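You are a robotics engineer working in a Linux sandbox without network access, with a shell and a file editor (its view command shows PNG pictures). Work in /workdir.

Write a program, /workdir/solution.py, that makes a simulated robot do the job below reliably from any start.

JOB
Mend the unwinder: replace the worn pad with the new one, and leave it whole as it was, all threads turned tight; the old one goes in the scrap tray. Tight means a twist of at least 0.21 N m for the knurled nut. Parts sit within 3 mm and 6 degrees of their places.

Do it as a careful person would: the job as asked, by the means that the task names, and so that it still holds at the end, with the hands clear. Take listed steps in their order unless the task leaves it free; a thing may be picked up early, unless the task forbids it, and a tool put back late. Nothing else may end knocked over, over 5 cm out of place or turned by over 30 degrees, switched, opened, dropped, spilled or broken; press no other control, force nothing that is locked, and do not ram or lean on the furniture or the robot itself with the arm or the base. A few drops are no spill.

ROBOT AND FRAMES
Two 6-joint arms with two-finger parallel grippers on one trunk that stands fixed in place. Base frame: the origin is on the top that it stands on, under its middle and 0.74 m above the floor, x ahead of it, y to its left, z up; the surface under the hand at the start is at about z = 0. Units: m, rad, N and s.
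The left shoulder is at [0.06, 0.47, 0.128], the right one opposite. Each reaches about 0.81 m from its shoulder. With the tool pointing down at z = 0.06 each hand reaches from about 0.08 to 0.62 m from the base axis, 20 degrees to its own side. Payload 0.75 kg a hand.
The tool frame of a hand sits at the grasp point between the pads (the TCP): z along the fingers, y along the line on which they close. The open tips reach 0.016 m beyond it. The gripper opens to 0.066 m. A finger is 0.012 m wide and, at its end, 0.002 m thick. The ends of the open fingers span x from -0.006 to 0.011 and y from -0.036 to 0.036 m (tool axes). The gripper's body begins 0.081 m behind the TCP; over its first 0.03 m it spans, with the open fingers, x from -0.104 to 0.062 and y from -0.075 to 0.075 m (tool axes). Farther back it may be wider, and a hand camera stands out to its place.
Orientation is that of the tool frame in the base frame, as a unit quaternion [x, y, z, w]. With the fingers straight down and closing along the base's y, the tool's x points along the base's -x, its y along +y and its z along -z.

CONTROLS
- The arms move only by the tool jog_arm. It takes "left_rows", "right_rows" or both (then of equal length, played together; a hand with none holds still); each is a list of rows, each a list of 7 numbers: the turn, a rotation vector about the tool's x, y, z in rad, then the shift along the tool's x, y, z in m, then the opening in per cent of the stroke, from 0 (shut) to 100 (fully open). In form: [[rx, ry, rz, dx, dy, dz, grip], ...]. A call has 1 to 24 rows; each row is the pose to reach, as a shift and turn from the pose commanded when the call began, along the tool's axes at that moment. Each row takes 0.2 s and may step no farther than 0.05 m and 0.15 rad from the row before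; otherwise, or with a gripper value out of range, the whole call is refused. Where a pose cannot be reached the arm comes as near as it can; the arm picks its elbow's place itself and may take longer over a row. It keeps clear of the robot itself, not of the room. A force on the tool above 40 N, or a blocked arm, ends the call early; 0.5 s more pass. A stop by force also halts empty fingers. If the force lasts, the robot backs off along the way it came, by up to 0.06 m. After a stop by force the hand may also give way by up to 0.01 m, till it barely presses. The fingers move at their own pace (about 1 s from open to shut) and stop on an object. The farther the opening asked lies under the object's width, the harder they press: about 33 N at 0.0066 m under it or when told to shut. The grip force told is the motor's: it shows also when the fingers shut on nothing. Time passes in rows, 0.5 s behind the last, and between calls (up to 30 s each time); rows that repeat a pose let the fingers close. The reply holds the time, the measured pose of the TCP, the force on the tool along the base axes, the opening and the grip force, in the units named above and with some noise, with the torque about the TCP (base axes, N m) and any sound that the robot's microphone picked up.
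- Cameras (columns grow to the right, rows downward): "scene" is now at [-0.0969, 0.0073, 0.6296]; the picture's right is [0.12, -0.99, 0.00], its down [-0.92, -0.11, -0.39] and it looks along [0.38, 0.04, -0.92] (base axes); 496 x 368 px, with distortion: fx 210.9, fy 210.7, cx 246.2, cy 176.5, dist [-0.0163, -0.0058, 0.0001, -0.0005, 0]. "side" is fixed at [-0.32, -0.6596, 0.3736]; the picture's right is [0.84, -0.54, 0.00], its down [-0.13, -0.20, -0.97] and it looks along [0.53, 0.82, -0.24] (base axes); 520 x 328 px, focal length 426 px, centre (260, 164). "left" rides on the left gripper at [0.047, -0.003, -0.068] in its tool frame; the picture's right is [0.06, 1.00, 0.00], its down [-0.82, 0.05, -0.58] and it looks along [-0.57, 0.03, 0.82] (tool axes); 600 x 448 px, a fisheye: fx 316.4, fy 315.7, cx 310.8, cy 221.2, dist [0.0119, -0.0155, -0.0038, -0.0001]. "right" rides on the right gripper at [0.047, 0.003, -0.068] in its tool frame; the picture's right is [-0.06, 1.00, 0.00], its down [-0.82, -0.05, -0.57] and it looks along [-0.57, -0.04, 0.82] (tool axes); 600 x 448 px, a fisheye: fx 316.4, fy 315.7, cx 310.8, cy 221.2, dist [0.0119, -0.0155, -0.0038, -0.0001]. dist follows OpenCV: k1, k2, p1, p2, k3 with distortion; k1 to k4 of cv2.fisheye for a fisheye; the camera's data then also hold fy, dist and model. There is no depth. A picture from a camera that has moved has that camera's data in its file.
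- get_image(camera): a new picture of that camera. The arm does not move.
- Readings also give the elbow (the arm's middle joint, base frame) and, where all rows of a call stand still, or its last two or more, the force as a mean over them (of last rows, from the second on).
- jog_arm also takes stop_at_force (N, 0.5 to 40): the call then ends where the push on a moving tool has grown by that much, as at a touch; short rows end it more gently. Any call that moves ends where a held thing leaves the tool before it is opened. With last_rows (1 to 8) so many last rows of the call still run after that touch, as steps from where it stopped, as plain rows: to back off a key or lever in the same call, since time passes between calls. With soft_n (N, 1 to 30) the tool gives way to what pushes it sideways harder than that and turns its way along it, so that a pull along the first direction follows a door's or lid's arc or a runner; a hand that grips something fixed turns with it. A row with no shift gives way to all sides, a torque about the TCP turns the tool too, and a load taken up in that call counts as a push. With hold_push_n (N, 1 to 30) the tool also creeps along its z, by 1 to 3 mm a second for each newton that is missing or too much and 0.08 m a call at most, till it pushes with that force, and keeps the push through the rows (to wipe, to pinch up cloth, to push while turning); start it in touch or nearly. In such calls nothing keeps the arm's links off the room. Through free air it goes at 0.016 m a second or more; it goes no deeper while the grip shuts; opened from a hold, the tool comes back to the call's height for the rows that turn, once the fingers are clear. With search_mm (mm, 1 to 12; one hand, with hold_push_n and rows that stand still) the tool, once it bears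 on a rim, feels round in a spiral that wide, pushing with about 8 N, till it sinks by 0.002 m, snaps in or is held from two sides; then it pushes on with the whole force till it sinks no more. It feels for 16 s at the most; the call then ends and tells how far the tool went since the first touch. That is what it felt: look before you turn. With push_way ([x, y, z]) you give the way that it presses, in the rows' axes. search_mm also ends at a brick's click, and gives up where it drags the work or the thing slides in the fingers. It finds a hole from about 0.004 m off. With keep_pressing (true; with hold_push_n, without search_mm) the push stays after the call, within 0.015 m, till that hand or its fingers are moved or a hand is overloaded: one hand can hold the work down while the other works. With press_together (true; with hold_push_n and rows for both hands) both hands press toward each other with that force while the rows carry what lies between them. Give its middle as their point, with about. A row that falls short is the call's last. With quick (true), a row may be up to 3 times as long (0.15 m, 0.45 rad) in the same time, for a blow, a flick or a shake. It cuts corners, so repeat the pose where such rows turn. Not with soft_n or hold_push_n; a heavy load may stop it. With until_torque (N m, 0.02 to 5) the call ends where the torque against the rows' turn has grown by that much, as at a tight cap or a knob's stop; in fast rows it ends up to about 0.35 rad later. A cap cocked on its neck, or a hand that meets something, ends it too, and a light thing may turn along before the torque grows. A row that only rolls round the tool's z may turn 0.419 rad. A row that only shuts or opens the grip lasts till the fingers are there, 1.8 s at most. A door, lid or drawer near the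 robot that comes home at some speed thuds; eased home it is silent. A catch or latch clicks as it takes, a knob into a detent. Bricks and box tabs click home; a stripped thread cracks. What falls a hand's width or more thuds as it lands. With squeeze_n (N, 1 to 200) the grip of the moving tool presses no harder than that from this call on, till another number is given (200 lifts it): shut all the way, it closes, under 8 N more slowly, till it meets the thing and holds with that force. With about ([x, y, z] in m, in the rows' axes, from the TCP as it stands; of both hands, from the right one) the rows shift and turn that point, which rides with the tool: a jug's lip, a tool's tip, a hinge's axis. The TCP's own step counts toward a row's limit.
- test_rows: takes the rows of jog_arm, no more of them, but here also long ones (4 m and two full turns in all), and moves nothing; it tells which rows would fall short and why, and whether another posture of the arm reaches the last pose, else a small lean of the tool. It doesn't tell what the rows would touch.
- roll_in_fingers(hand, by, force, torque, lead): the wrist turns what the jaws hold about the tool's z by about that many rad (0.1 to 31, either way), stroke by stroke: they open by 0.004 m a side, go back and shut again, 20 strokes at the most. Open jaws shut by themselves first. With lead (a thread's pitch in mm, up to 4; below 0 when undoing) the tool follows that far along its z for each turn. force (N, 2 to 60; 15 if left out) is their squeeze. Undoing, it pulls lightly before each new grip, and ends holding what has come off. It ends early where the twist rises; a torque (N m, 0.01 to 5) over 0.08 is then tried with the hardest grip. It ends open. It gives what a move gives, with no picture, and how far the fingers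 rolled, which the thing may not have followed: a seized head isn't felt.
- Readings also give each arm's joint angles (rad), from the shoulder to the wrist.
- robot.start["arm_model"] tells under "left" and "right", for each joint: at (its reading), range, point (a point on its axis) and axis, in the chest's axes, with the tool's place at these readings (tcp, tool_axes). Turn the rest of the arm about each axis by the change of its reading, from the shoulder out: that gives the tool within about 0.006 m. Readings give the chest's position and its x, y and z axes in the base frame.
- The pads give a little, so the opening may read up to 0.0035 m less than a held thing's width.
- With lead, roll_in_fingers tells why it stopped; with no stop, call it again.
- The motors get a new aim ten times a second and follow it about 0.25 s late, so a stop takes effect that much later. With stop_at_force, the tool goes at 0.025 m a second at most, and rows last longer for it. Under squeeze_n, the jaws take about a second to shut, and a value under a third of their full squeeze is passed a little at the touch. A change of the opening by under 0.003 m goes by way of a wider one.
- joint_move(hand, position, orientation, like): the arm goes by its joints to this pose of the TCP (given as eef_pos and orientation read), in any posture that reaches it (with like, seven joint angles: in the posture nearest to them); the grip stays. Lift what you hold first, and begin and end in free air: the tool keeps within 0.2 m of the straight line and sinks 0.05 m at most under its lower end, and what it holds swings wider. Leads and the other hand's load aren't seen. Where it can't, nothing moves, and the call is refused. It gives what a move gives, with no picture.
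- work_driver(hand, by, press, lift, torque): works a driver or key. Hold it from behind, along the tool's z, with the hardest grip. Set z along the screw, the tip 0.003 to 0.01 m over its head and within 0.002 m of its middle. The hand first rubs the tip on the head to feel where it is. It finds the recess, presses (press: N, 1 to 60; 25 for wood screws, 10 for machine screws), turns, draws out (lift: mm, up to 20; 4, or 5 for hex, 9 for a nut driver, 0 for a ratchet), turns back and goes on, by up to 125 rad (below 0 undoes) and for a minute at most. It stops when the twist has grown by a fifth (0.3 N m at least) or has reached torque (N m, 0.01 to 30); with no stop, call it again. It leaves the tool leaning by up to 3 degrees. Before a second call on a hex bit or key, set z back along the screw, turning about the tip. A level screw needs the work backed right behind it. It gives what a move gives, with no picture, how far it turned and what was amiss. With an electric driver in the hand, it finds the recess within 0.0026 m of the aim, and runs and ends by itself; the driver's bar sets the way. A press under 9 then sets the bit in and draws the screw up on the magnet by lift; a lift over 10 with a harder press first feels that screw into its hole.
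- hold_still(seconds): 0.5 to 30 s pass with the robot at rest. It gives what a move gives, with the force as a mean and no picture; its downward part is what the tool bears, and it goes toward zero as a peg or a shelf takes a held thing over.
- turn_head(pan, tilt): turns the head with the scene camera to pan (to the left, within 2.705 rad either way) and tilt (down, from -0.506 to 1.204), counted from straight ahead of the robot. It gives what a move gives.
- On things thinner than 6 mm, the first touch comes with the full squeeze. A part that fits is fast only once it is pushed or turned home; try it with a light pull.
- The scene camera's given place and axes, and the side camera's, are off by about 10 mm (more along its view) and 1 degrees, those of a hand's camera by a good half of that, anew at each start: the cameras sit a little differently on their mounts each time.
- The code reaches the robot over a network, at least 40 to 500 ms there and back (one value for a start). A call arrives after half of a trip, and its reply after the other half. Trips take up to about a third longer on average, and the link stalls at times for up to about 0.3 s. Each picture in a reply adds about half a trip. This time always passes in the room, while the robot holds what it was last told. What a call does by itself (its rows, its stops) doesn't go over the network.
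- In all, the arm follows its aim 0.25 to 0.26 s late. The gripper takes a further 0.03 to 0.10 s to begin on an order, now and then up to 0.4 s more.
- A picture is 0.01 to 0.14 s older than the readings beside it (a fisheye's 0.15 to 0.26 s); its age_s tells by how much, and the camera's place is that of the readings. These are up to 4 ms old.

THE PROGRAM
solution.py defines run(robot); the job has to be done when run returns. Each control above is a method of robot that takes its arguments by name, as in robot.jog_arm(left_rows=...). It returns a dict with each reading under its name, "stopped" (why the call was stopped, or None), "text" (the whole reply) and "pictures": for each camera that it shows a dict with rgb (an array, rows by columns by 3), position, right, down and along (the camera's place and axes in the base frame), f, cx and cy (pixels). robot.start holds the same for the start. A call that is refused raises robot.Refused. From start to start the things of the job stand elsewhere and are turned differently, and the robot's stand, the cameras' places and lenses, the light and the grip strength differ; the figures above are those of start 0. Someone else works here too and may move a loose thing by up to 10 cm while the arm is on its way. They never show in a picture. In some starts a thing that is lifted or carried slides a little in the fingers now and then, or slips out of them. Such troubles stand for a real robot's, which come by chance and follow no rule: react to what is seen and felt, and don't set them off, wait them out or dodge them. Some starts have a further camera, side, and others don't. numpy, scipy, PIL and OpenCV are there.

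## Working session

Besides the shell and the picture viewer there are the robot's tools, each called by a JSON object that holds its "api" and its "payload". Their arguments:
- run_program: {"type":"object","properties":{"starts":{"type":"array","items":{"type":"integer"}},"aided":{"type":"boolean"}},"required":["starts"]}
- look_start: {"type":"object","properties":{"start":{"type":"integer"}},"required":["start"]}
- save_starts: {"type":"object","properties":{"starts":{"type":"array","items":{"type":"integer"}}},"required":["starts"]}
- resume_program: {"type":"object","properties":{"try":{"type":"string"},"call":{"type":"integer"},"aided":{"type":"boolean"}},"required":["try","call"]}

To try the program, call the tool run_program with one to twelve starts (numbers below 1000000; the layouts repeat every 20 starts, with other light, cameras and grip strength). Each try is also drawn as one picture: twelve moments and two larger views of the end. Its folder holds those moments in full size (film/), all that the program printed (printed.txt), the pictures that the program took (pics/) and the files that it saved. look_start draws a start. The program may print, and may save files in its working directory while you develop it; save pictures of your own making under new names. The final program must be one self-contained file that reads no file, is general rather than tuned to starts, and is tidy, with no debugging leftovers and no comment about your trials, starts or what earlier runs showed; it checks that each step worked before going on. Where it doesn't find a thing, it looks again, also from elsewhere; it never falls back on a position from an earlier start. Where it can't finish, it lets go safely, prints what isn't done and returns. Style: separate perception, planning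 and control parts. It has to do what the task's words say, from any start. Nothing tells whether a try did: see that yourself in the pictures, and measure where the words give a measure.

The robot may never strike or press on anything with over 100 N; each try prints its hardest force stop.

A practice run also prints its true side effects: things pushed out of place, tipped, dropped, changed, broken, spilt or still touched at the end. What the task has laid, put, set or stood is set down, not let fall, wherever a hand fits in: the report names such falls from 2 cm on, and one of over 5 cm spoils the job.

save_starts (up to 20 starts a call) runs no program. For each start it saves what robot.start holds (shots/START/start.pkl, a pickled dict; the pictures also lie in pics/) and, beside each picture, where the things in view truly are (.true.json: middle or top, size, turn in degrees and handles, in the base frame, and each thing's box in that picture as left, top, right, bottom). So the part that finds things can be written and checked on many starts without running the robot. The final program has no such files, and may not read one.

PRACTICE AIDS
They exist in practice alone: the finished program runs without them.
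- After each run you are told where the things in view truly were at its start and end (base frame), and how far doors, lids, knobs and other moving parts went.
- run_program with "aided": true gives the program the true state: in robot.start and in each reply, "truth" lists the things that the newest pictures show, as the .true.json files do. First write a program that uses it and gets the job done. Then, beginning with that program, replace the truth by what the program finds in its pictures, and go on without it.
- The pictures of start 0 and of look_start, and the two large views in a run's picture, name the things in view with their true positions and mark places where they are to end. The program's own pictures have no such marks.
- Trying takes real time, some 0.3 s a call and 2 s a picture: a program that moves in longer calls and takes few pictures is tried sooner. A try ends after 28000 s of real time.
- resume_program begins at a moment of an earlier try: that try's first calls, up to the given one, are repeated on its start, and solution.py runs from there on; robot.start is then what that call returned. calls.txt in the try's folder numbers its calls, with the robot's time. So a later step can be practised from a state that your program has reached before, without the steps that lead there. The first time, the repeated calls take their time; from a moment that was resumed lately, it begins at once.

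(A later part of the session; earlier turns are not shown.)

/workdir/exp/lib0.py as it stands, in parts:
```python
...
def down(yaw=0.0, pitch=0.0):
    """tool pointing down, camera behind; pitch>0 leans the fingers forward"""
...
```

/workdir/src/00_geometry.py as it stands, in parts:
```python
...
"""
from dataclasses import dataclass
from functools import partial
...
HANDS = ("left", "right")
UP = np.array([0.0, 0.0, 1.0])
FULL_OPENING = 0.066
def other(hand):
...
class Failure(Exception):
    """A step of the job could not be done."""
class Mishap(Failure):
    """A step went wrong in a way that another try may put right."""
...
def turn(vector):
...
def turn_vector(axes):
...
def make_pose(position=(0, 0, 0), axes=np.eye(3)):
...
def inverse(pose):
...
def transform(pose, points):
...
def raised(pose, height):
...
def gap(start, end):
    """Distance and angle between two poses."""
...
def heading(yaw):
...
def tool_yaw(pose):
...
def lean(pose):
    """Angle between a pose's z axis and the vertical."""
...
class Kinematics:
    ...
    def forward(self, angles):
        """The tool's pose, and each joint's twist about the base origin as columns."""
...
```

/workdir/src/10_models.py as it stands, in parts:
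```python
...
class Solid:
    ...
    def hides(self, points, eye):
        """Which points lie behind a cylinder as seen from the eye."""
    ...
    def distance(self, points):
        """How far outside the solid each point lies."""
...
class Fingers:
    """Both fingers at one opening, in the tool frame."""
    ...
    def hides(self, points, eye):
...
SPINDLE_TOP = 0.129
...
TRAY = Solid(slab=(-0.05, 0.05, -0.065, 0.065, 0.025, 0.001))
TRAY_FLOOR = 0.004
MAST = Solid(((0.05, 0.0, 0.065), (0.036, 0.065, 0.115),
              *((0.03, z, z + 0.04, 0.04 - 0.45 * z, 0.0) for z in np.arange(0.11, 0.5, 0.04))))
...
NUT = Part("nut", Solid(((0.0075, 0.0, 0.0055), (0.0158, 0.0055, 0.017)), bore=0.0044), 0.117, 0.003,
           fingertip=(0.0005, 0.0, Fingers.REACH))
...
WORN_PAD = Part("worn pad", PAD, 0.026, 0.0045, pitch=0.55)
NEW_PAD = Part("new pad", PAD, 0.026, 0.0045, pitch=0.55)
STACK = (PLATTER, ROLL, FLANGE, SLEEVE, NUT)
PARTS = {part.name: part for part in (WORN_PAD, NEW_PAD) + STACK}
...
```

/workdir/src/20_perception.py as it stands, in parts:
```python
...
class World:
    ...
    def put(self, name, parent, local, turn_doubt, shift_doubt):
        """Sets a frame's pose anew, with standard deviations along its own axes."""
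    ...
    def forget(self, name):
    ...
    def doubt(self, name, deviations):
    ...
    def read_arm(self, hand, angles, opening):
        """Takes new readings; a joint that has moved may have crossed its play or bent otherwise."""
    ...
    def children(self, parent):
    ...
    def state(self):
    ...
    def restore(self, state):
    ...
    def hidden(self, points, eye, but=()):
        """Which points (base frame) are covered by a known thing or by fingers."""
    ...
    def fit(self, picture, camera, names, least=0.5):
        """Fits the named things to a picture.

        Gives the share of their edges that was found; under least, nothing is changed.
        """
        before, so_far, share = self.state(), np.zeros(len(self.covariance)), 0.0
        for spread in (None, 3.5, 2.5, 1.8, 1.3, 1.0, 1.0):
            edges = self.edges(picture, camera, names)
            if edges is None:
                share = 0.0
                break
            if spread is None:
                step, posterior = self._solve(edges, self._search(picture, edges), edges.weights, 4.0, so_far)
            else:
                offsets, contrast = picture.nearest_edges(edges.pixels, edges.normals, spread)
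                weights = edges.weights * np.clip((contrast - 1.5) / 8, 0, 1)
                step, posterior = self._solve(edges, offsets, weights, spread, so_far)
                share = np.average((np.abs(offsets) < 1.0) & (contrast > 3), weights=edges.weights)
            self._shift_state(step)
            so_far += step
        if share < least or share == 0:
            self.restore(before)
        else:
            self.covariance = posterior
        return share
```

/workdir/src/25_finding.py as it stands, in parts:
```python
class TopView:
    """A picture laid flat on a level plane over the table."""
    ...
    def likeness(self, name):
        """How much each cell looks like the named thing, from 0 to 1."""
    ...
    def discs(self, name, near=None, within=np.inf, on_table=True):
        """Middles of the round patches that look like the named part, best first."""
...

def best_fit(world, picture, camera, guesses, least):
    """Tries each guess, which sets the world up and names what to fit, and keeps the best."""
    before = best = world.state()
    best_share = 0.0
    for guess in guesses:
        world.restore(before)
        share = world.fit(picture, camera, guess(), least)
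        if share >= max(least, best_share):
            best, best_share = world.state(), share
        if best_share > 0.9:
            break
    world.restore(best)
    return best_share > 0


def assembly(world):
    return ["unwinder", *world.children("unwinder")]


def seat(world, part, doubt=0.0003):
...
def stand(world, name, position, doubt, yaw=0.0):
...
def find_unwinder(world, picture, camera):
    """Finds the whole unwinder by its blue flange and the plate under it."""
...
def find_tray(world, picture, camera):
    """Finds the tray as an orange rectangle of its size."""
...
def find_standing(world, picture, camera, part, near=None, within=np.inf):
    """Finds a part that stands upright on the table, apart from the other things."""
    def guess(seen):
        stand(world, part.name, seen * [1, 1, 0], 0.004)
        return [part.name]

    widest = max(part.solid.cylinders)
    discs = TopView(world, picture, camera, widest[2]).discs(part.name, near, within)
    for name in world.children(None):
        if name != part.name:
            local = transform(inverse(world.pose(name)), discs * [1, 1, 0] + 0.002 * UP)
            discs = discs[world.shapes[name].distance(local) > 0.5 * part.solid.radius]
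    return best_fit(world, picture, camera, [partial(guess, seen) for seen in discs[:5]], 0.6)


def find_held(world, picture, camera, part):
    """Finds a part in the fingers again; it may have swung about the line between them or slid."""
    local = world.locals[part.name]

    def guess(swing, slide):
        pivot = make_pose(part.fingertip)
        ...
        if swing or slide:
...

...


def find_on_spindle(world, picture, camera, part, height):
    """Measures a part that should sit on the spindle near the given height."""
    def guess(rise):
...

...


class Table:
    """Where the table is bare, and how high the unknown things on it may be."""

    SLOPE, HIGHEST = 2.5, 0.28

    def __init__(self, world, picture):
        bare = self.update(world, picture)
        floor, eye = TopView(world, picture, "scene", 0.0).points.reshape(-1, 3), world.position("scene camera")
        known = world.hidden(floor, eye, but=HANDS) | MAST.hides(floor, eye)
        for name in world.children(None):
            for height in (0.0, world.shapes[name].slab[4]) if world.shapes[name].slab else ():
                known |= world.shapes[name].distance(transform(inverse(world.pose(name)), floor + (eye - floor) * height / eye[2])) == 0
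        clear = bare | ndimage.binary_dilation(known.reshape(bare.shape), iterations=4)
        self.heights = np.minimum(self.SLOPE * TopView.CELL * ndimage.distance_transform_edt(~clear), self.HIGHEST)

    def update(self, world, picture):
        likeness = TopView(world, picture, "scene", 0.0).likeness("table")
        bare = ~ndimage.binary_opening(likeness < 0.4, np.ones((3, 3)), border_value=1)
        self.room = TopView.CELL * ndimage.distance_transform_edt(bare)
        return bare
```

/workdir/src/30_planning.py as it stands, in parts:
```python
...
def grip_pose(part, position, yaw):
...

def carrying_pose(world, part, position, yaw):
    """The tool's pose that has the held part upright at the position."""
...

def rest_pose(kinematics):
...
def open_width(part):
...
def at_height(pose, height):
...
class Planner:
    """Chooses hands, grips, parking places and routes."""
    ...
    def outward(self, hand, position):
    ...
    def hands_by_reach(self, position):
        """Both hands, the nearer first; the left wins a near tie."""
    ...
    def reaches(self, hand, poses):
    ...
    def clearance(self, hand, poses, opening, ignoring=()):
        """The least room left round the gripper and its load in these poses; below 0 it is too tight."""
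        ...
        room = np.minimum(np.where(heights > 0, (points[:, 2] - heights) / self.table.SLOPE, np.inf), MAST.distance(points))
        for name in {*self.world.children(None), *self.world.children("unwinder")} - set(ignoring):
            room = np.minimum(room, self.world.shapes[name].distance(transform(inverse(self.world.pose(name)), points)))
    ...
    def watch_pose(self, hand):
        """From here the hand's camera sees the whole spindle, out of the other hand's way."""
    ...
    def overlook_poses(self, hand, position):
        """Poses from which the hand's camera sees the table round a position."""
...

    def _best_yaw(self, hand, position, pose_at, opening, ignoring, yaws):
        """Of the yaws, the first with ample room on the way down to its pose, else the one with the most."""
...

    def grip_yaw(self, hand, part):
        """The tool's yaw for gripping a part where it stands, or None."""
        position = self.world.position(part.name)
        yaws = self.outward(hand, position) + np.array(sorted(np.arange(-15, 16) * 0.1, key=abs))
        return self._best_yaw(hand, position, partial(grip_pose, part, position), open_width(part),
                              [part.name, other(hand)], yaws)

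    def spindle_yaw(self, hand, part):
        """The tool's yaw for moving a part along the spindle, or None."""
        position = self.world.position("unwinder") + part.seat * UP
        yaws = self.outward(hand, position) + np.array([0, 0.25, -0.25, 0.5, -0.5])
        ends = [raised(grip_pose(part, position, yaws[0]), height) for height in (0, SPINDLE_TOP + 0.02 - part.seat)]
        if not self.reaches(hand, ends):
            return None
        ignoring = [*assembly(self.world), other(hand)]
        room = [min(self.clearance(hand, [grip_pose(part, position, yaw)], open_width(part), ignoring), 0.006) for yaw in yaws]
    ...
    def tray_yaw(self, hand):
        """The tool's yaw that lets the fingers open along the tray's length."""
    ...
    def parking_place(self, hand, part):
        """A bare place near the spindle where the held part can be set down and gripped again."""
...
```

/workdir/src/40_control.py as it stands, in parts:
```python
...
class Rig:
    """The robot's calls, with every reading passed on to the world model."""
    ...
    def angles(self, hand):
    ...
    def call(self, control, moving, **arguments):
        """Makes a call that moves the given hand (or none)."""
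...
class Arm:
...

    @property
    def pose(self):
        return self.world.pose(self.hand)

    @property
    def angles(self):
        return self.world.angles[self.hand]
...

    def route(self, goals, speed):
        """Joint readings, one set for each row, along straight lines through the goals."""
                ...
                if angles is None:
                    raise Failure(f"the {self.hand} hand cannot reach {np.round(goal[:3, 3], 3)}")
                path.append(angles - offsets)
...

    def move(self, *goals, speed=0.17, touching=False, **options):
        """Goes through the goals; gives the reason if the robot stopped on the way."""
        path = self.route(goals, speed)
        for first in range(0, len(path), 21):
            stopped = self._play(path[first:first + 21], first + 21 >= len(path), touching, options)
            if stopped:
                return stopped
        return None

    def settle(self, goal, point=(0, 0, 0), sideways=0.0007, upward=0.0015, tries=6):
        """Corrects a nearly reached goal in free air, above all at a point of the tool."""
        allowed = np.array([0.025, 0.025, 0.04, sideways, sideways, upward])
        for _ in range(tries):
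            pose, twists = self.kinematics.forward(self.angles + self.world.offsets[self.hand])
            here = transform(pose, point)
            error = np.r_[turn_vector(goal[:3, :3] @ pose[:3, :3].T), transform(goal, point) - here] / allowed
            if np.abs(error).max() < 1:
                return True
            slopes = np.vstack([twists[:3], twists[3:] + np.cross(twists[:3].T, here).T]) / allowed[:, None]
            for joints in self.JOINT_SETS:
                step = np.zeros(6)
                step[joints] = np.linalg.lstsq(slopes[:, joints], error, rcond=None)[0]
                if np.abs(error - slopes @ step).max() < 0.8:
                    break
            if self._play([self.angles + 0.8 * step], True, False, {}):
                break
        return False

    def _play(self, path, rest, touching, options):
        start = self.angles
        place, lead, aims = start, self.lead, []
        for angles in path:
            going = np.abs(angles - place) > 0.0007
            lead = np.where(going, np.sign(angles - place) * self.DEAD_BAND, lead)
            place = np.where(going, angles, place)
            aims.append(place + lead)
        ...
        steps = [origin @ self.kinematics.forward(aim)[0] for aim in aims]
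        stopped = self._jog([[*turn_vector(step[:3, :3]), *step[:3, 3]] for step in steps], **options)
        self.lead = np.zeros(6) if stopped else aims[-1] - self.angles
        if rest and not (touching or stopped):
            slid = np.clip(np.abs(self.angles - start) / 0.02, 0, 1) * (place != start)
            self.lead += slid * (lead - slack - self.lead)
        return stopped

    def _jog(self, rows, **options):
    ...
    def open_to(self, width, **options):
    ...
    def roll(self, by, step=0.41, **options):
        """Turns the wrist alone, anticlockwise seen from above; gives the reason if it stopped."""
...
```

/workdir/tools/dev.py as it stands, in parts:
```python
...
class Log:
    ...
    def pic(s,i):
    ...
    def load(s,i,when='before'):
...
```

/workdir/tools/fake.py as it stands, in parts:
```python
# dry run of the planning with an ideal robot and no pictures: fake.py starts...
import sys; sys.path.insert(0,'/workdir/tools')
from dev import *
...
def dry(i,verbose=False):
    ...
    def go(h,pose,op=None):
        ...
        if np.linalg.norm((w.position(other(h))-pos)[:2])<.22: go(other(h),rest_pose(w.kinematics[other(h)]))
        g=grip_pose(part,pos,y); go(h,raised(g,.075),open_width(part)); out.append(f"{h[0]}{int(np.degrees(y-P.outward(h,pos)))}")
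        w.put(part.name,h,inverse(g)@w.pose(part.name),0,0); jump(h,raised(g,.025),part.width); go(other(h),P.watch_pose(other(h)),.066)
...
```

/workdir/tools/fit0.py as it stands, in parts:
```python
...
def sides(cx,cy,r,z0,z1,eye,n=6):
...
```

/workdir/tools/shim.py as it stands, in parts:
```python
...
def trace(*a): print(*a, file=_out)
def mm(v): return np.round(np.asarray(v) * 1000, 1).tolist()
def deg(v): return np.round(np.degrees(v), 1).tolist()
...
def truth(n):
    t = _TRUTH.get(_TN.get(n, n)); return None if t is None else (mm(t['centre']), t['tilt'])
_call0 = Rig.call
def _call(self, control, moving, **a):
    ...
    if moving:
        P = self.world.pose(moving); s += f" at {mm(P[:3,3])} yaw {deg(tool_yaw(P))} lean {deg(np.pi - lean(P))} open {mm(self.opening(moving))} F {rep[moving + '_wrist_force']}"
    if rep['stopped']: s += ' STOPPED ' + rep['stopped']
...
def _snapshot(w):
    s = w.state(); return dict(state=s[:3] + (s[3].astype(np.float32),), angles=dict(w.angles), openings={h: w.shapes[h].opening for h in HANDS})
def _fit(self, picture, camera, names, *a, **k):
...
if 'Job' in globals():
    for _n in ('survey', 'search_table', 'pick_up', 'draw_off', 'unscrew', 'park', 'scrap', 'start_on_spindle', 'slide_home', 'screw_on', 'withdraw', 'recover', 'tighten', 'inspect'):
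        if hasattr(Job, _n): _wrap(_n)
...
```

```bash
cd /workdir && python3 - <<'E'
def sub(p, *pairs):
    s=open(p).read()
    for a,b in pairs:
        assert s.count(a)==1,(p,a,s.count(a)); s=s.replace(a,b)
    open(p,'w').write(s)
def between(p,a,b):
    s=open(p).read(); i=s.index(a); return s[i:s.index(b,i)] if b else s[i:]

sub('src/20_perception.py',('''        else:
            self.covariance = posterior
        return share
''','''        else:
            self.covariance = posterior
            for name in {*HANDS, "scene camera"} - {camera, self.CAMERAS[camera]}:  # these followed to first order only
                self.doubt(name, np.full(6, 0.1 * np.linalg.norm(so_far[self.slots[name]])))
        return share
'''))

p='src/25_finding.py'
sub(p,(between(p,'def best_fit(','def assembly('),'''def best_fit(world, picture, camera, guesses, least, favour=0.0):
    """Tries each guess, which sets the world up and names what to fit, and keeps the best.

    A later guess has to beat the first one's share by favour.
    """
    before = best = world.state()
    best_share = 0.0
    for index, guess in enumerate(guesses):
        world.restore(before)
        share = world.fit(picture, camera, guess(), least)
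        if share >= max(least, best_share):
            best, best_share = world.state(), share + favour * (index == 0)
        if best_share > 0.9:
            break
    world.restore(best)
    return best_share > 0


'''),
('''[partial(guess, seen) for seen in discs[:5]], 0.6)
''','''[partial(guess, seen) for seen in discs[:5]], 0.5)


def find_again(world, picture, camera, name, least=0.45):
    """Finds a thing that should still stand where it was."""
    def guess():
        world.doubt(name, [0, 0, 0, 0.002, 0.002, 0])
        return [name]

    return best_fit(world, picture, camera, [guess], least)
'''),
(between(p,'def find_held(','def find_on_spindle('),'''def find_held(world, picture, part):
    """Finds a part with the camera of the hand that holds it; it may have swung between the fingers or slid."""
    local = world.locals[part.name]

    def guess(swing, slide):
        pivot = make_pose(part.fingertip)
        world.locals[part.name] = pivot @ make_pose([0, 0, slide], turn([0, swing, 0])) @ inverse(pivot) @ local
        world.doubt(part.name, [0.08, 0.08, 0, 0.003, 0.003, 0.003] if slide else [0.015, 0.015, 0, 0.0005, 0.0005, 0.001])
        return [part.name]

    moves = [(0, 0), *((swing, slide) for slide in (0.001, 0.007) for swing in (0, 0.2, -0.2, 0.4, -0.4, 0.6, -0.6))]
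    return best_fit(world, picture, world.parents[part.name], [partial(guess, *move) for move in moves], 0.5, favour=0.12)


'''),
(between(p,'class Table:',None),'''class Table:
    """Where the table is bare, and how high the unknown things on it may be."""

    SLOPE, HIGHEST = 2.5, 0.28

    def __init__(self, world, picture):
        self.world = world
        self.clear = np.zeros(TopView.PLACES.shape[:2], bool)
        self.update(picture)

    def update(self, picture):
        """Takes in a picture of the scene camera; what the arms hide in it stays as last seen."""
        world, view = self.world, TopView(self.world, picture, "scene", 0.0)
        bare = ~ndimage.binary_opening(view.likeness("table") < 0.4, np.ones((3, 3)), border_value=1)
        floor, eye = view.points.reshape(-1, 3), world.position("scene camera")
        known = world.hidden(floor, eye, but=[*HANDS, *world.children("left"), *world.children("right")]) | MAST.hides(floor, eye)
        for name in {"unwinder", "tray"} & set(world.locals):
            for height in (0.0, world.shapes[name].slab[4]):
                known |= world.shapes[name].distance(transform(inverse(world.pose(name)), floor + (eye - floor) * height / eye[2])) == 0
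        self.clear |= bare | ndimage.binary_dilation(known.reshape(bare.shape), iterations=4)
        self.heights = np.minimum(self.SLOPE * TopView.CELL * ndimage.distance_transform_edt(~self.clear), self.HIGHEST)
        self.room = TopView.CELL * ndimage.distance_transform_edt(bare)
'''))

p='src/30_planning.py'
sub(p,('''def carrying_pose(''','''def hover_pose(grip):
    """From here the hand's camera sees what lies at the grip."""
    return grip @ make_pose([0, 0, -0.08])


def carrying_pose('''),
(between(p,'    def _best_yaw(','    def spindle_yaw('),'''    def grip_yaw(self, hand, part):
        """The most natural yaw of the tool with ample room to grip a part where it stands, or None."""
        position = self.world.position(part.name)
        best, most = None, -0.001
        for yaw in self.outward(hand, position) + np.array(sorted(np.arange(-15, 16) * 0.1, key=abs)):
            grip = grip_pose(part, position, yaw)
            poses = [hover_pose(grip), *(raised(grip, height) for height in (0.07, 0.04, 0.02, 0.01, 0.0))]
            room = min(self.clearance(hand, poses, open_width(part), [part.name, other(hand)]), 0.006)
            if room > most + 0.0005 and self.reaches(hand, poses[::5]):
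                best, most = yaw, room
            if most == 0.006:
                break
        return best

'''))

p='src/40_control.py'
sub(p,(between(p,'    def settle(','    def _play('),'''    def settle(self, goal, point=(0, 0, 0), sideways=0.0007, upward=0.0015, tries=6):
        """Corrects a nearly reached goal in free air, above all at a point of the tool."""
        allowed = np.array([0.025, 0.025, 0.04, sideways, sideways, upward])
        owed = np.zeros(6)  # what was asked of joints that stuck
        if np.greater(gap(self.pose, goal), [0.015, 0.06]).any():
            self.move(goal, speed=0.04)
        for _ in range(tries):
            start = self.angles
            pose, twists = self.kinematics.forward(start + self.world.offsets[self.hand])
            here = transform(pose, point)
            error = np.r_[turn_vector(goal[:3, :3] @ pose[:3, :3].T), transform(goal, point) - here] / allowed
            if np.abs(error).max() < 1:
                return
            slopes = np.vstack([twists[:3], twists[3:] + np.cross(twists[:3].T, here).T]) / allowed[:, None]
            for joints in self.JOINT_SETS:
                step = np.zeros(6)
                step[joints] = 0.8 * np.linalg.lstsq(slopes[:, joints], error, rcond=None)[0]
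                if np.abs(error - slopes @ step / 0.8).max() < 0.8:
                    break
            step += np.clip(0.6 * owed, -0.004, 0.004) * (owed * step > 0)
            step /= max(1.0, np.abs(step).max() / 0.04)
            if self._play([start + step], True, False, {}):
                return
            owed = step * (np.abs(self.angles - start) < 0.25 * np.abs(step))

'''),
('''    def route(self, goals, speed):''','''    @property
    def torque(self):
        """The twist that the wrist's motor gives, clockwise seen from above."""
        return self.rig.reading[f"{self.hand}_moment"][2]

    def route(self, goals, speed):'''))
E
cat > src/50_job.py <<'E'


# =============================================================== the job

THREAD_PITCH = 0.00125
STROKE = 5.4  # of the wrist, when it turns the nut
TIGHT, AIMED_TWIST = 0.21, 0.35
CLEAR_HEIGHT = SPINDLE_TOP + 0.018  # for fingertips and loads that pass over the spindle


class Job:
    """The steps of the repair; each checks its own result."""

    def __init__(self, robot):
        self.rig = Rig(robot)
        self.world, self.arms = self.rig.world, self.rig.arms
        self.plan = None

    # ---- looking

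    def scene_picture(self, pan=None):
        """Takes a picture with the scene camera, after turning the head if a pan is given."""
        if pan is not None:
            self.rig.call("turn_head", None, pan=pan, tilt=1.15)
        picture = self.rig.picture("scene")
        if pan is not None:
            self.world.put("scene camera", None, picture.told_pose, 0.017, 0.01)
        return picture

    def look(self, hand):
        """Takes a picture with a hand's camera and brings the hand's pose in line with the unwinder."""
        picture = self.rig.picture(hand)
        self.world.fit(picture, hand, assembly(self.world), 0.6)
        return picture

    def survey(self):
        """Calibrates the hands' cameras and finds the unwinder, the tray, the new pad and the free table."""
        for hand, arm in self.arms.items():
            arm.move(rest_pose(arm.kinematics))
            for width in (0.02, FULL_OPENING):
                arm.open_to(width)
                self.world.fit(self.rig.picture(hand), hand, [hand])
        for pan in (0.0, 0.15, -0.15, 0.4, -0.4):
            picture = self.scene_picture(pan)
            if find_unwinder(self.world, picture, "scene"):
                break
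        else:
            raise Failure("the unwinder was not found")
        find_tray(self.world, picture, "scene")
        find_standing(self.world, picture, "scene", NEW_PAD)
        self.plan = Planner(self.world, Table(self.world, picture))
        for hand in HANDS:
            for height in (0.06, 0.1, 0.03):
                self.travel(hand, raised(self.plan.watch_pose(hand), height))
                if find_unwinder(self.world, self.rig.picture(hand), hand):
                    break
            else:
                raise Failure(f"the {hand} hand's camera does not find the unwinder")
            self.watch(hand)
            self.look(hand)
        self.plan.table = Table(self.world, picture)
        self.plan.table.update(self.scene_picture())
        for name in {"tray", NEW_PAD.name} - set(self.world.locals):
            self.search(name, self.world.position("unwinder"))

    def search(self, name, near):
        """Finds the tray or a loose part, looking from more and more sides."""
        def found(camera, within):
            picture = self.rig.picture(camera)
            if name == "tray":
                return find_tray(self.world, picture, camera)
            return find_standing(self.world, picture, camera, PARTS[name], near, within)

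        self.world.forget(name)
        idle = [hand for hand in self.plan.hands_by_reach(near) if not self.world.children(hand)]
        for hands, within in ((idle[:1], 0.16), (idle, 0.7)):
            for hand in hands:
                for pose in self.plan.overlook_poses(hand, near)[:3]:
                    self.make_way(hand, near)
                    self.travel(hand, pose)
                    if found(hand, within):
                        return
            self.withdraw(idle)
            if found("scene", within):
                return
        raise Failure(f"the {name} was not found")

    def follow(self, part):
        """Checks that the part is still held and finds it anew, at the spindle with both hands' cameras."""
        hand = self.world.parents[part.name]
        if not self.arms[hand].holds(part):
            raise Mishap(f"the {part.name} has left the fingers")
        at_spindle = self.off_axis(part) < 0.03
        found = find_held(self.world, self.look(hand) if at_spindle else self.rig.picture(hand), part)
        if at_spindle:
            found |= self.world.fit(self.look(other(hand)), other(hand), [part.name], 0.5) >= 0.5
        if not found:
            raise Mishap(f"the {part.name} is not seen in the fingers")

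    def height_of(self, part):
        return self.world.position(part.name)[2]

    def off_axis(self, part):
        return np.linalg.norm((self.world.position(part.name) - self.world.position("unwinder"))[:2])

    def is_seated(self, part, camera):
        found = find_on_spindle(self.world, self.look(camera), camera, part, part.seat)
        return found and abs(self.height_of(part) - part.seat) < 0.002 and lean(self.world.pose(part.name)) < 0.07

    def in_tray(self, part):
        local = transform(inverse(self.world.pose("tray")), self.world.position(part.name))
        return np.all(np.abs(local[:2]) < np.array(TRAY.slab[1:4:2]) - part.solid.radius + 0.004)

    # ---- moving

    def travel(self, hand, goal):
        route = self.plan.route(hand, goal)
        if route is None:
            raise Mishap(f"the {hand} hand has no clear way to {np.round(goal[:3, 3], 3)}")
        self.arms[hand].move(*route)

    def watch(self, hand):
        pose = self.plan.watch_pose(hand)
        if gap(self.arms[hand].pose, pose)[0] > 0.02:
            if self.arms[hand].opening < 0.06:
                self.arms[hand].open_to(FULL_OPENING)
            self.travel(hand, pose)

    def make_way(self, hand, position):
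        """Takes the other hand away from a place where this one is to work."""
        if np.linalg.norm((self.arms[other(hand)].pose[:3, 3] - position)[:2]) < 0.22:
            self.withdraw([other(hand)])

    def withdraw(self, hands=HANDS):
        for hand in hands:
            rest = rest_pose(self.arms[hand].kinematics)
            if gap(self.arms[hand].pose, rest)[0] > 0.03:
                self.travel(hand, rest)

    def rise(self, hand, height):
        """Lifts the fingertips straight up to a height."""
        arm = self.arms[hand]
        if arm.pose[2, 3] - Fingers.REACH < height - 0.004:
            arm.move(at_height(arm.pose, height + Fingers.REACH), speed=0.06)

    def on_axis(self, part, height, yaw, offset=(0, 0, 0)):
        return carrying_pose(self.world, part, self.world.position("unwinder") + offset + height * UP, yaw)

    # ---- gripping

    def reach_round(self, hand, part, yaw, find):
        """Brings the open fingers down round a part from just above it; find looks for it anew."""
        arm = self.arms[hand]
        above = part.solid.height - part.hold + 0.008

        def grip():
            return grip_pose(part, self.world.position(part.name), yaw)

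        arm.move(raised(grip(), above + 0.006), speed=0.07)
        find()
        arm.settle(raised(grip(), above), part.fingertip, 0.0012, 0.003, tries=3)
        arm.move(raised(grip(), 0.002), speed=0.03)
        find()
        arm.settle(grip(), part.fingertip, 0.001)

    def close_on(self, hand, part, squeeze=200):
        arm = self.arms[hand]
        arm.open_to(0, squeeze_n=squeeze)
        if not -0.0045 < arm.opening - part.width < 0.0015:
            raise Mishap(f"the fingers did not close on the {part.name}")

    def attach(self, hand, part):
        """From here on the part is taken to move with the hand, midway between the fingers."""
        local = inverse(self.world.pose(hand)) @ self.world.pose(part.name)
        local[1, 3] = 0
        self.world.put(part.name, hand, local, [0.02, 0.02, 0], 0.0012)

    def pick_up(self, part, target):
        """Lifts a loose part with a hand that also reaches the target."""
        position = self.world.position(part.name)
        hand, yaw = self.plan.choose_grip(part, target)
        self.make_way(hand, position)
        self.arms[hand].open_to(open_width(part))
        self.travel(hand, hover_pose(grip_pose(part, position, yaw)))
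        picture = self.rig.picture(hand)
        found = find_standing(self.world, picture, hand, part, position, 0.04) or find_again(self.world, picture, hand, part.name)
        if not found or np.linalg.norm(self.world.position(part.name) - position) > 0.025:
            raise Mishap(f"the {part.name} is not where it was")

        def find():
            if not find_again(self.world, self.rig.picture(hand), hand, part.name):
                raise Mishap(f"the {part.name} is no longer under the hand")

        self.reach_round(hand, part, self.plan.grip_yaw(hand, part) or yaw, find)
        self.close_on(hand, part)
        self.attach(hand, part)
        self.arms[hand].move(raised(self.arms[hand].pose, 0.025), speed=0.04)
        self.follow(part)

    def reach_for_top(self, hand, part):
        """Puts the open fingers round the topmost part on the spindle."""
        yaw = self.plan.spindle_yaw(hand, part)
        if yaw is None:
            raise Failure(f"the {hand} hand cannot reach the spindle")
        self.watch(other(hand))
        self.arms[hand].open_to(open_width(part))
        grip = grip_pose(part, self.world.position(part.name), yaw)
        self.travel(hand, at_height(grip, CLEAR_HEIGHT + 0.01 + Fingers.REACH))
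        self.look(hand)
        self.reach_round(hand, part, yaw, partial(self.look, hand))

    def draw_off(self, part, target):
        """Takes the topmost part off the spindle with the hand that is nearer to the target."""
        hand = self.plan.hands_by_reach(self.world.position(target))[0]
        self.reach_for_top(hand, part)
        if part is NUT:
            self.unscrew(hand)
        else:
            self.close_on(hand, part)
            self.attach(hand, part)
        self.lift_clear(part)

    def lift_clear(self, part):
        arm = self.arms[self.world.parents[part.name]]
        for _ in range(3):
            arm.move(self.on_axis(part, CLEAR_HEIGHT, tool_yaw(arm.pose)), speed=0.03, touching=True)
            self.follow(part)
            if self.height_of(part) > SPINDLE_TOP + 0.009:
                return
        raise Mishap(f"the {part.name} does not come clear of the spindle")

    # ---- setting down

    def lower_onto(self, part, position, yaw):
        """Lowers the held part until it bears on what is at the position."""
        arm = self.arms[self.world.parents[part.name]]
        for depth in (0.002, 0.004, 0.006):
            arm.move(carrying_pose(self.world, part, position - depth * UP, yaw), speed=0.02, touching=True)
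            if self.height_of(part) < position[2] + 0.0012:
                break

    def set_down(self, part, position, yaw):
        """Stands the held part at a position just under it, and lets go."""
        hand = self.world.parents[part.name]
        arm = self.arms[hand]
        arm.move(carrying_pose(self.world, part, position + 0.012 * UP, yaw), speed=0.05)
        self.lower_onto(part, position, yaw)
        place = self.world.position(part.name) * [1, 1, 0] + position[2] * UP
        arm.open_to(min(part.width + 0.012, FULL_OPENING))
        stand(self.world, part.name, place, 0.003)
        self.rise(hand, 0.06)
        if not find_again(self.world, self.rig.picture(hand), hand, part.name):
            raise Mishap(f"the {part.name} does not stand where it was set down")

    def park(self, part):
        hand = self.world.parents[part.name]
        self.plan.table.update(self.scene_picture())
        place = self.plan.parking_place(hand, part)
        yaw = self.plan.outward(hand, place)
        self.travel(hand, carrying_pose(self.world, part, place + 0.04 * UP, yaw))
        self.follow(part)
        self.set_down(part, place, yaw)

    def scrap(self, part):
        hand = self.world.parents[part.name]

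        def over_tray(back, height):
            yaw = self.plan.tray_yaw(hand)
            return carrying_pose(self.world, part, self.world.position("tray") - back * heading(yaw) + height * UP, yaw)

        find_tray(self.world, self.scene_picture(), "scene")
        self.travel(hand, over_tray(0.06, 0.11))
        picture = self.rig.picture(hand)
        if not (find_tray(self.world, picture, hand) or find_again(self.world, picture, hand, "tray", 0.35)):
            self.withdraw([hand])
            self.search("tray", self.world.position("tray"))
            raise Mishap("the tray is not where it was")
        self.travel(hand, over_tray(0.0, 0.045))
        self.follow(part)
        if not find_again(self.world, self.rig.picture(hand), hand, "tray", 0.3):
            raise Mishap("the tray is no longer under the hand")
        self.set_down(part, self.world.position("tray") + TRAY_FLOOR * UP, self.plan.tray_yaw(hand))

    def start_on_spindle(self, part):
        """Brings the held part's bore over the end that it goes on, and a little way down."""
        hand = self.world.parents[part.name]
        arm, yaw = self.arms[hand], self.plan.spindle_yaw(hand, part)
        self.watch(other(hand))
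        self.travel(hand, self.on_axis(part, CLEAR_HEIGHT + 0.005, yaw))
        self.follow(part)
        arm.move(self.on_axis(part, SPINDLE_TOP + 0.01, yaw), speed=0.04)
        if part.entry < SPINDLE_TOP:
            arm.settle(self.on_axis(part, SPINDLE_TOP + 0.008, yaw), part.fingertip, 0.003, 0.004)
            arm.move(self.on_axis(part, part.entry + 0.01, yaw), speed=0.04)
        offset = -0.0005 * heading(self.plan.outward(hand, self.world.position("unwinder")))  # a sinking hand strays outward
        for _ in range(8):
            bore = self.world.locals[part.name][:3, 3]
            arm.settle(self.on_axis(part, part.entry + 0.005, yaw, offset), bore, 0.0015, 0.002)
            self.follow(part)
            arm.settle(self.on_axis(part, part.entry + 0.004, yaw, offset), bore, 0.0006, 0.002)
            arm.move(self.on_axis(part, part.entry - 0.006, yaw, offset), speed=0.02, touching=True)
            self.follow(part)
            if self.height_of(part) < part.entry - 0.0022 and self.off_axis(part) < 0.0025:
                return
            miss = (self.world.position(part.name) - self.world.position("unwinder")) * [1, 1, 0]
            offset = 0.7 * offset - 0.0007 * miss / max(np.linalg.norm(miss), 0.002)
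            arm.move(self.on_axis(part, part.entry + 0.006, yaw, offset), speed=0.03, touching=True)
        raise Mishap(f"the {part.name} does not go on the spindle")

    def slide_home(self, part):
        """Carries a part down the spindle to its seat and lets go."""
        hand = self.world.parents[part.name]
        arm, yaw = self.arms[hand], self.plan.spindle_yaw(hand, part)
        drop = self.height_of(part) - part.seat - 0.006
        for height in np.linspace(self.height_of(part), part.seat + 0.006, int(drop / 0.032) + 2)[1:]:
            arm.move(self.on_axis(part, height, yaw), speed=0.03, touching=True)
            self.follow(part)
            if self.height_of(part) > height + 0.012:
                raise Mishap(f"the {part.name} sticks on the spindle")
        self.lower_onto(part, self.world.position("unwinder") + part.seat * UP, yaw)
        arm.open_to(min(part.width + 0.012, FULL_OPENING))
        seat(self.world, part)
        self.rise(hand, CLEAR_HEIGHT + 0.005)
        if not self.is_seated(part, other(hand)):
            raise Mishap(f"the {part.name} does not sit in its place")

    # ---- the nut

    def wind_to(self, hand, twist):
        """Turns the open hand round the nut to a twist of its wrist."""
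        arm = self.arms[hand]
        arm.roll(twist - arm.twist)
        arm.settle(grip_pose(NUT, self.world.position(NUT.name), tool_yaw(arm.pose)), NUT.fingertip, 0.001, 0.002, tries=4)

    def release_nut(self, hand, turned):
        """Lets go of the nut and measures its height on the thread."""
        expected = self.height_of(NUT) + THREAD_PITCH * turned / (2 * np.pi)
        self.arms[hand].open_to(NUT.width + 0.011)
        self.world.put(NUT.name, "unwinder", make_pose(max(expected, NUT.seat) * UP), 0.003, [0.0003, 0.0003, 0.001])
        self.world.fit(self.look(other(hand)), other(hand), [NUT.name])

    def comes_along(self, hand):
        """Pulls lightly at what the hand grips, and tells whether it follows."""
        arm = self.arms[hand]
        start = arm.pose
        arm.move(raised(start, 0.008), speed=0.02, touching=True)
        if arm.pose[2, 3] > start[2, 3] + 0.003:
            return True
        arm.move(raised(arm.pose, -0.001), speed=0.02, touching=True)
        return False

    def unscrew(self, hand):
        """Turns the nut off its thread, and ends holding it."""
        arm = self.arms[hand]
        for _ in range(16):
            self.wind_to(hand, -STROKE / 2)
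            self.close_on(hand, NUT)
            local = inverse(arm.pose) @ self.world.pose(NUT.name)
            if arm.roll(STROKE):
                raise Mishap("the nut does not turn")
            if self.height_of(NUT) > SPINDLE_TOP - 0.0075 and self.comes_along(hand):
                self.world.put(NUT.name, hand, local, [0.02, 0.02, 0], 0.0012)
                arm.move(self.on_axis(NUT, SPINDLE_TOP + 0.008, tool_yaw(arm.pose)), speed=0.03, touching=True)
                arm.roll(-arm.twist)
                return
            self.release_nut(hand, STROKE)
        raise Failure("the nut does not come off")

    def start_thread(self, hand):
        """Turns the held nut until its thread takes, and lets go."""
        arm = self.arms[hand]
        for _ in range(4):
            arm.roll(-STROKE / 2 - arm.twist, step=0.2, until_torque=0.2)
            if not self.comes_along(hand):
                self.follow(NUT)
                self.release_nut(hand, 0)
                return
            arm.move(self.on_axis(NUT, SPINDLE_TOP - 0.003, tool_yaw(arm.pose)), speed=0.02, touching=True)
            arm.roll(STROKE / 2 - arm.twist)
            arm.move(self.on_axis(NUT, SPINDLE_TOP - 0.008, tool_yaw(arm.pose)), speed=0.02, touching=True)
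        raise Mishap("the nut does not take the thread")

    def run_down(self, hand):
        """Turns the nut down to its seat with a light grip, which would slip before the thread came to harm."""
        arm, stalls = self.arms[hand], 0
        for _ in range(18):
            height = self.height_of(NUT)
            self.wind_to(hand, STROKE / 2)
            self.close_on(hand, NUT, squeeze=8)
            stopped = arm.roll(-STROKE, until_torque=0.12)
            self.release_nut(hand, arm.twist - STROKE / 2)
            stalls = stalls + 1 if stopped or self.height_of(NUT) > height - 0.0004 else 0
            if stalls and self.height_of(NUT) < NUT.seat + 0.001:
                return
            if stalls == 3:
                break
        raise Mishap("the nut binds above its seat")

    def tighten(self, hand):
        """Turns the nut on in small steps, reading the twist beyond the wrist's own friction."""
        arm = self.arms[hand]

        def step(angle):
            arm.roll(-angle)
            return arm.torque

        self.wind_to(hand, STROKE / 2)
        friction = max(np.mean([step(0.03) for _ in range(4)][1:]), 0.05)
        self.close_on(hand, NUT)
        twists, best = [0.1, 0.1], 0.0
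        while best < AIMED_TWIST and arm.twist > -STROKE / 2 and np.sum(np.greater(twists, 0.15)) < 20:
            twists.append(step(0.03 if max(twists[-2:]) > 0.06 else 0.12) - friction)
            best = max(best, np.mean(twists[-3:]))
        self.release_nut(hand, 0)
        if best < 1.2 * TIGHT or not self.is_seated(NUT, other(hand)):
            raise Mishap("the nut is not tight on its seat")
        print(f"The nut is tight, at about {best:.2f} N m.")
        self.wind_to(hand, 0)
        self.rise(hand, CLEAR_HEIGHT + 0.005)

    # ---- the steps, from wherever their part now is

    def place_of(self, part):
        parent = self.world.parents[part.name]
        return "hand" if parent in HANDS else "spindle" if parent else "loose"

    def take_off(self, part):
        if self.place_of(part) == "spindle":
            self.draw_off(part, "unwinder")
        if self.place_of(part) == "hand":
            self.park(part)

    def throw_out(self, part):
        if self.place_of(part) == "spindle":
            self.draw_off(part, "tray")
        elif self.place_of(part) == "loose" and not self.in_tray(part):
            self.pick_up(part, "tray")
        if self.place_of(part) == "hand":
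            self.scrap(part)
        if not self.in_tray(part):
            raise Mishap(f"the {part.name} is not in the tray")

    def put_on(self, part):
        if self.place_of(part) == "spindle":
            if part is not NUT and abs(self.height_of(part) - part.seat) < 0.002:
                return
            self.draw_off(part, "unwinder")
        elif self.place_of(part) == "loose":
            self.pick_up(part, "unwinder")
        hand = self.world.parents[part.name]
        self.start_on_spindle(part)
        if part is NUT:
            self.start_thread(hand)
            self.run_down(hand)
            self.tighten(hand)
        else:
            self.slide_home(part)

    def recover(self, part, regrip):
        """Frees the hands after a mishap and finds out where the part is."""
        world, place, near = self.world, self.place_of(part), self.world.position(part.name)
        if place == "hand" and self.arms[world.parents[part.name]].holds(part):
            if self.off_axis(part) < 0.01:
                self.lift_clear(part)
            if regrip:
                self.park(part)
            return
        world.forget(part.name)
        for hand, arm in self.arms.items():
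            if arm.opening < min(part.width + 0.008, 0.06):
                arm.open_to(open_width(part))
            at_spindle = np.linalg.norm((arm.pose[:3, 3] - world.position("unwinder"))[:2]) < 0.06
            self.rise(hand, CLEAR_HEIGHT + 0.005 if at_spindle else 0.07)
            if abs(arm.twist) > 1.6:
                arm.roll(-arm.twist)
        if place != "loose" and np.linalg.norm((near - world.position("unwinder"))[:2]) < 0.03:
            for hand in HANDS:
                self.watch(hand)
                if any(find_on_spindle(world, self.look(hand), hand, part, height) for height in (part.seat, near[2])):
                    return
        self.search(part.name, near)

    def carry_out(self, step, part):
        """Does a step, and tries it again after a mishap."""
        for attempt in range(7):
            try:
                if attempt:
                    self.recover(part, regrip=attempt % 2 == 0)
                return step(part)
            except Mishap as mishap:
                print(f"Trying again: {mishap}.")
        raise Failure(f"the {part.name} could not be brought to its place")

    def let_go(self):
        """Leaves the hands empty and clear, as far as that can be done."""
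        for hand, arm in self.arms.items():
            with suppress(Failure):
                for name in self.world.children(hand):
                    if self.off_axis(PARTS[name]) < 0.01:
                        self.lift_clear(PARTS[name])
                    self.park(PARTS[name])
            with suppress(Failure):
                arm.open_to(FULL_OPENING)
                self.rise(hand, CLEAR_HEIGHT + 0.02)
                if self.plan:
                    self.withdraw([hand])


def run(robot):
    job = Job(robot)
    steps = [*((f"take off the {part.name}", job.take_off, part) for part in reversed(STACK)),
             ("put the worn pad in the scrap tray", job.throw_out, WORN_PAD),
             *((f"put on the {part.name}", job.put_on, part) for part in (NEW_PAD, *STACK))]
    try:
        job.survey()
        while steps:
            job.carry_out(*steps[0][1:])
            steps.pop(0)
        job.withdraw()
        print("The unwinder is mended, and the worn pad is in the scrap tray.")
    except Failure as failure:
        job.let_go()
        print(f"Stopped: {failure}. Not done: {'; '.join(step[0] for step in steps) or 'take the hands away'}.")
E
python3 - <<'E'
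def sub(p, *pairs):
    s=open(p).read()
    for a,b in pairs:
        assert s.count(a)==1,(p,a,s.count(a)); s=s.replace(a,b)
    open(p,'w').write(s)
sub('/workdir/src/00_geometry.py',("from dataclasses","from contextlib import suppress\nfrom dataclasses"))
sub('/workdir/src/40_control.py',('''        """Goes through the goals; gives the reason if the robot stopped on the way."""
        path = self.route(goals, speed)
        for first in range(0, len(path), 21):
            stopped = self._play(path[first:first + 21], first + 21 >= len(path), touching, options)
            if stopped:
                return stopped
        return None
''','''        """Goes through the goals; touching tells that something may hold the hand back."""
        path = self.route(goals, speed)
        for first in range(0, len(path), 21):
            self._play(path[first:first + 21], first + 21 >= len(path), touching)
'''),("touching=False, **options):","touching=False):"),
('''            if self._play([start + step], True, False, {}):
                return
''','''            self._play([start + step], True, False)
'''),("rest, touching, options):","rest, touching):"),
('''for step in steps], **options)
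        self.lead = np.zeros(6) if stopped else aims[-1] - self.angles
        if rest and not (touching or stopped):
''','''for step in steps])
        self.lead = np.zeros(6) if stopped else aims[-1] - self.angles
        if stopped:
            raise Mishap(f"the {self.hand} hand was stopped ({stopped})")
        if rest and not touching:
'''),('''(lead - slack - self.lead)
        return stopped
''','''(lead - slack - self.lead)
'''),
('''    def route(self, goals, speed):''','''    def holds(self, part):
        return self.grip == 0 and abs(self.opening - part.width) < 0.006

    def route(self, goals, speed):'''),
('''raise Failure(f"the {self.hand} hand cannot reach''','''raise Mishap(f"the {self.hand} hand cannot reach'''))
sub('/workdir/src/30_planning.py',('''    def spindle_yaw(''','''    def choose_grip(self, part, target):
        """The hand and the yaw for taking a loose part to the tray or the unwinder."""
        for hand in self.hands_by_reach(self.world.position("tray" if target == "tray" else part.name)):
            yaw = self.grip_yaw(hand, part)
            if yaw is not None and (target == "tray" or self.spindle_yaw(hand, part) is not None):
                return hand, yaw
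        raise Mishap(f"no hand can get at the {part.name}")

    def spindle_yaw('''))
sub('/workdir/tools/shim.py',("'search_table'","'search'"),("'screw_on', 'withdraw'","'start_thread', 'run_down'"),
 ("F {rep[moving + '_wrist_force']}\"","F {rep[moving + '_wrist_force']} Mz {rep[moving + '_moment'][2]}\""),
 ("(mm(t['centre']), t['tilt'])","(mm(t['centre']), t['tilt']) + ((t['yaw'],) if n == 'nut' else ())"))
sub('/workdir/tools/fake.py',("go(h,raised(g,.075),open_width(part))","go(h,hover_pose(g),open_width(part))"))
E
cat > tools/replay.py <<'E'
# replays the unwinder fits of a log with the current filter
import sys; sys.path.insert(0,'/workdir/tools')
from dev import *
L=Log(sys.argv[1]); N=int(sys.argv[2]); w=L.w; L.load(7,'before')
for i in range(7,min(N,len(L.fits))):
    f=L.fits[i]
    if f['names'][0]!='unwinder' or f['share']<0.65: continue
    b=f['before']
    for h in HANDS:
        if np.any(b['angles'][h]!=w.angles[h]): w.read_arm(h,b['angles'][h],b['openings'][h])
    for n in PARTS:
        if n in b['state'][2]:
            if n in f['names'] and n!='nut': continue
            w.put(n,b['state'][2][n],b['state'][1][n],0.003,0.0005)
    p=L.pic(f['pic']); sh=find_unwinder(w,p,f['camera']) if i in(7,10) else w.fit(p,f['camera'],f['names'],0.6)
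    U=w.pose('unwinder'); sd=np.sqrt(np.abs(np.diag(w.covariance)))[w.slots['unwinder']]
    if i<20 or i%10<2: print(i,f['camera'][0],round(sh,2),'L',deg(w.offsets['left']),'R',deg(w.offsets['right']),'U',mm(U[:2,3]),deg(np.arctan2(U[1,0],U[0,0])),'sd',deg(sd[2]),mm(sd[3:5]))
E
python3 tools/replay.py 011_start3 110; (python3 tools/fake.py $(seq 0 9) > /tmp/a.txt & python3 tools/fake.py $(seq 10 19) > /tmp/b.txt; wait); cat /tmp/a.txt /tmp/b.txt | cut -c1-200
```

```text
0 l[29 33] l[ 5 20] l[40 35] l[30 43] l[40 50] r[ 19 -21]14 l-11 l0 l0 l0 l0 l0 3.1
1 l[24 32] l[29 39] l[ 1 17] l[37 40] l[30 50] r[ 20 -24] l40 l0 l0 l0 l0 l0 4.1
2 l[35 15] l[32 22] l[24 28] l[11 23] l[38 31] r[ 30 -22] l-28 l0 l0 l0 l0 l0 1.7
3 r[ 26 -22] r[ 12 -23] r[ 36 -27] r[  5 -17] r[ 35 -41] r[ 21 -33] l-11 r0 r0 r0 r0 r0 1.4
4 l[40 20] l[20 11] l[29 20] l[17 19] l[38 31] r[ 39 -22] l-17 l0 l0 l0 l0 l0 * 2.9
5 l[26 21] l[24 28] l[30 45] l[41 51] l[ 0 17] r[ 29 -22] l-11 l0 l0 * l0 l0 l0 2.9
6 l[38 20] l[31 22] l[23 28] l[37 28] l[44 38] r[ 38 -22] l-11 l0 l0 l0 l0 l0 2.0
7 l[23 23] l[16 26] l[ 5 22] l[25 32] l[30 45] r[ 20 -27] l-11 l0 l0 l0 l0 l0 3.8
8 r[ 11 -22] r[  5 -17] r[ 35 -33] r[ 30 -45] r[ 48 -38] r[ 21 -32] l-11 r0 * r0 r0 r0 r0 2.9
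9 l[30 21] l[26 27] l[34 34] l[13  9] l[48 38] r[ 29 -21] l-11 l0 l0 l0 l0 l0 2.4
10 l[25 21] l[31 17] l[25 32] l[30 44] l[41 50] r[ 28 -22] l-11 l0 * l0 l0 l0 l0 2.2
11 l[28 13] l[23 19] l[26 28] l[30 40] l[ 1 17] r[ 20 -22] l45 l0 l0 l0 l0 l0 3.2
12 l[30 10] l[10 14] l[30 31] l[ 6 21] l[43 35] r[ 24 -29] l-11 l0 l0 l0 l0 l0 3.9
13 l[30 19] l[17 20] l[24 28] l[35 34] l[30 46] r[ 29 -23] l-11 l0 l0 l0 l0 l0 2.7
14 l[18 28] l[30 53] l[-4 17] l[10 31] l[-11  31] r[ 18 -22]14 l45 l0 l0 l0 * l0 l0 5.8
15 l[40 19] l[14 11] l[34 28] l[13 20] l[43 39] r[ 37 -22] l-11 l0 l0 l0 l0 l0 4.0
16 l[35 21] l[28 23] l[34 32] l[20 27] l[43 43] r[ 40 -22] l28 l0 l0 l0 l0 l0 1.6
17 l[26 26] l[34 28] l[28 37] l[42 29] l[ 1 17] r[ 18 -22]14 l-11 l0 l0 l0 l0 l0 3.7
18 l[25 22] l[18 22] l[26 33] l[10 20] l[41 37] r[ 30 -21] l40 l0 l0 l0 l0 l0 1.5
19 l[31 11] l[31 19] l[24 26] l[11 25] l[37 32] r[ 25 -26] l-40 l0 l0 l0 l0 l0 3.2Traceback (most recent call last):
  File "/workdir/tools/replay.py", line 17, in <module>
    if i<20 or i%10<2: print(i,f['camera'][0],round(sh,2),'L',deg(w.offsets['left']),'R',deg(w.offsets['right']),'U',mm(U[:2,3]),deg(np.arctan2(U[1,0],U[0,0])),'sd',deg(sd[2]),mm(sd[3:5]))
                                              ~~~~~^^^^^^
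TypeError: type numpy.bool doesn't define __round__ method
```

```bash
cd /workdir && sed -i 's/round(sh,2)/round(float(sh),2)/' tools/replay.py; python3 tools/replay.py 011_start3 110; python3 - <<'E'
import sys; sys.path.insert(0,'/workdir/tools')
from dev import *
L=Log('011_start9')
for fi,pi in ((240,114),(242,117),(244,120)):
    L.load(fi,'after'); 
    # readings at the later picture
    n=sum(1 for _ in ()); 
    tr=[l for l in open('/workdir/runs/011_start9/trace.txt') if l.startswith('#')]
    k=next(i for i,l in enumerate(tr) if f' p{pi} ' in l); c=sum('picture' not in l for l in tr[:k])
    rep=L.L['calls'][c-1][3]; L.w.read_arm('left',np.array(rep['left_joint angles'])[L.rig.kinematics['left'].joints],rep['left_opening'])
    L.w.doubt('roll',[0,0,0,.002,.002,0]); print(L.w.fit(L.pic(pi),'left',['roll'],0.3),mm(L.w.position('roll')))
E
```

```text
7 l 1.0 L [-1.9, 0.0, -0.7, 3.3, -3.4, 1.6] R [0.0, 0.0, 0.0, 0.0, 0.0, 0.0] U [161.2, -53.7] 0.7 sd 0.7 [3.3, 3.0]
9 l 0.89 L [-1.5, 0.0, -0.6, 2.7, -3.6, 2.4] R [0.0, 0.0, 0.0, 0.0, 0.0, 0.0] U [160.9, -53.8] 1.1 sd 0.6 [3.3, 3.0]
10 r 1.0 L [-0.9, -0.5, -0.2, 3.5, -3.5, 1.4] R [-3.5, 0.6, -0.5, 0.7, 1.9, -1.8] U [152.8, -52.9] -0.2 sd 0.4 [2.5, 2.6]
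12 r 0.86 L [-0.8, -0.6, -0.1, 4.0, -3.5, 0.7] R [-2.2, 0.5, -0.4, -0.2, 1.9, -0.1] U [149.9, -52.8] -0.8 sd 0.3 [2.1, 2.5]
13 r 0.88 L [-0.7, -0.6, -0.1, 4.2, -3.5, 0.4] R [-1.4, 0.4, -0.3, -1.7, 1.8, 1.7] U [148.8, -52.6] -1.0 sd 0.3 [2.0, 2.0]
14 r 0.87 L [-0.7, -0.6, -0.1, 4.2, -3.5, 0.3] R [-1.3, 0.5, -0.3, -1.8, 1.8, 1.6] U [148.7, -52.7] -1.0 sd 0.3 [2.0, 1.9]
15 r 0.81 L [-0.7, -0.7, -0.1, 4.2, -3.4, 0.3] R [-1.3, 0.4, -0.4, -1.8, 1.8, 1.6] U [148.7, -52.6] -1.1 sd 0.3 [2.0, 1.9]
16 l 0.85 L [-0.7, -0.8, -0.1, 4.3, -3.5, 0.3] R [-1.3, 0.4, -0.4, -1.8, 1.8, 1.5] U [148.4, -52.6] -1.0 sd 0.3 [1.9, 1.9]
18 l 0.86 L [-0.8, -0.7, 0.1, 4.3, -3.4, 0.3] R [-1.2, 0.4, -0.4, -1.8, 1.8, 1.5] U [148.2, -52.6] -1.0 sd 0.3 [1.9, 1.9]
20 l 0.87 L [-0.8, -0.8, 0.1, 4.3, -3.4, 0.3] R [-1.2, 0.4, -0.4, -1.8, 1.7, 1.5] U [148.0, -52.6] -0.9 sd 0.3 [1.9, 1.9]
30 r 0.8 L [-1.3, -0.7, -0.0, 5.9, -3.3, -1.8] R [-1.4, 0.5, -0.4, -1.6, 1.7, 1.4] U [149.1, -52.7] -1.2 sd 0.2 [1.7, 1.9]
41 l 0.87 L [-2.0, -0.6, -0.1, 7.6, -3.3, -4.0] R [-1.6, 0.5, -0.4, -1.6, 1.9, 1.5] U [150.3, -53.0] -1.4 sd 0.2 [1.6, 1.8]
50 l 0.8 L [-2.0, -0.6, -0.1, 7.6, -3.3, -4.0] R [-1.6, 0.6, -0.5, -1.6, 2.0, 1.5] U [150.3, -52.9] -1.4 sd 0.2 [1.6, 1.8]
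100 r 0.8 L [-1.8, -0.6, -0.2, 7.8, -3.2, -4.3] R [-1.4, 0.3, -0.2, -1.3, 1.8, 1.6] U [148.5, -53.1] -1.6 sd 0.2 [1.2, 1.4]
0.8701485385721129 [384.4, 335.1, 0.0]
0.8760056791292001 [383.0, 334.3, 0.0]
0.9146741678387247 [382.3, 332.5, 0.0]
```

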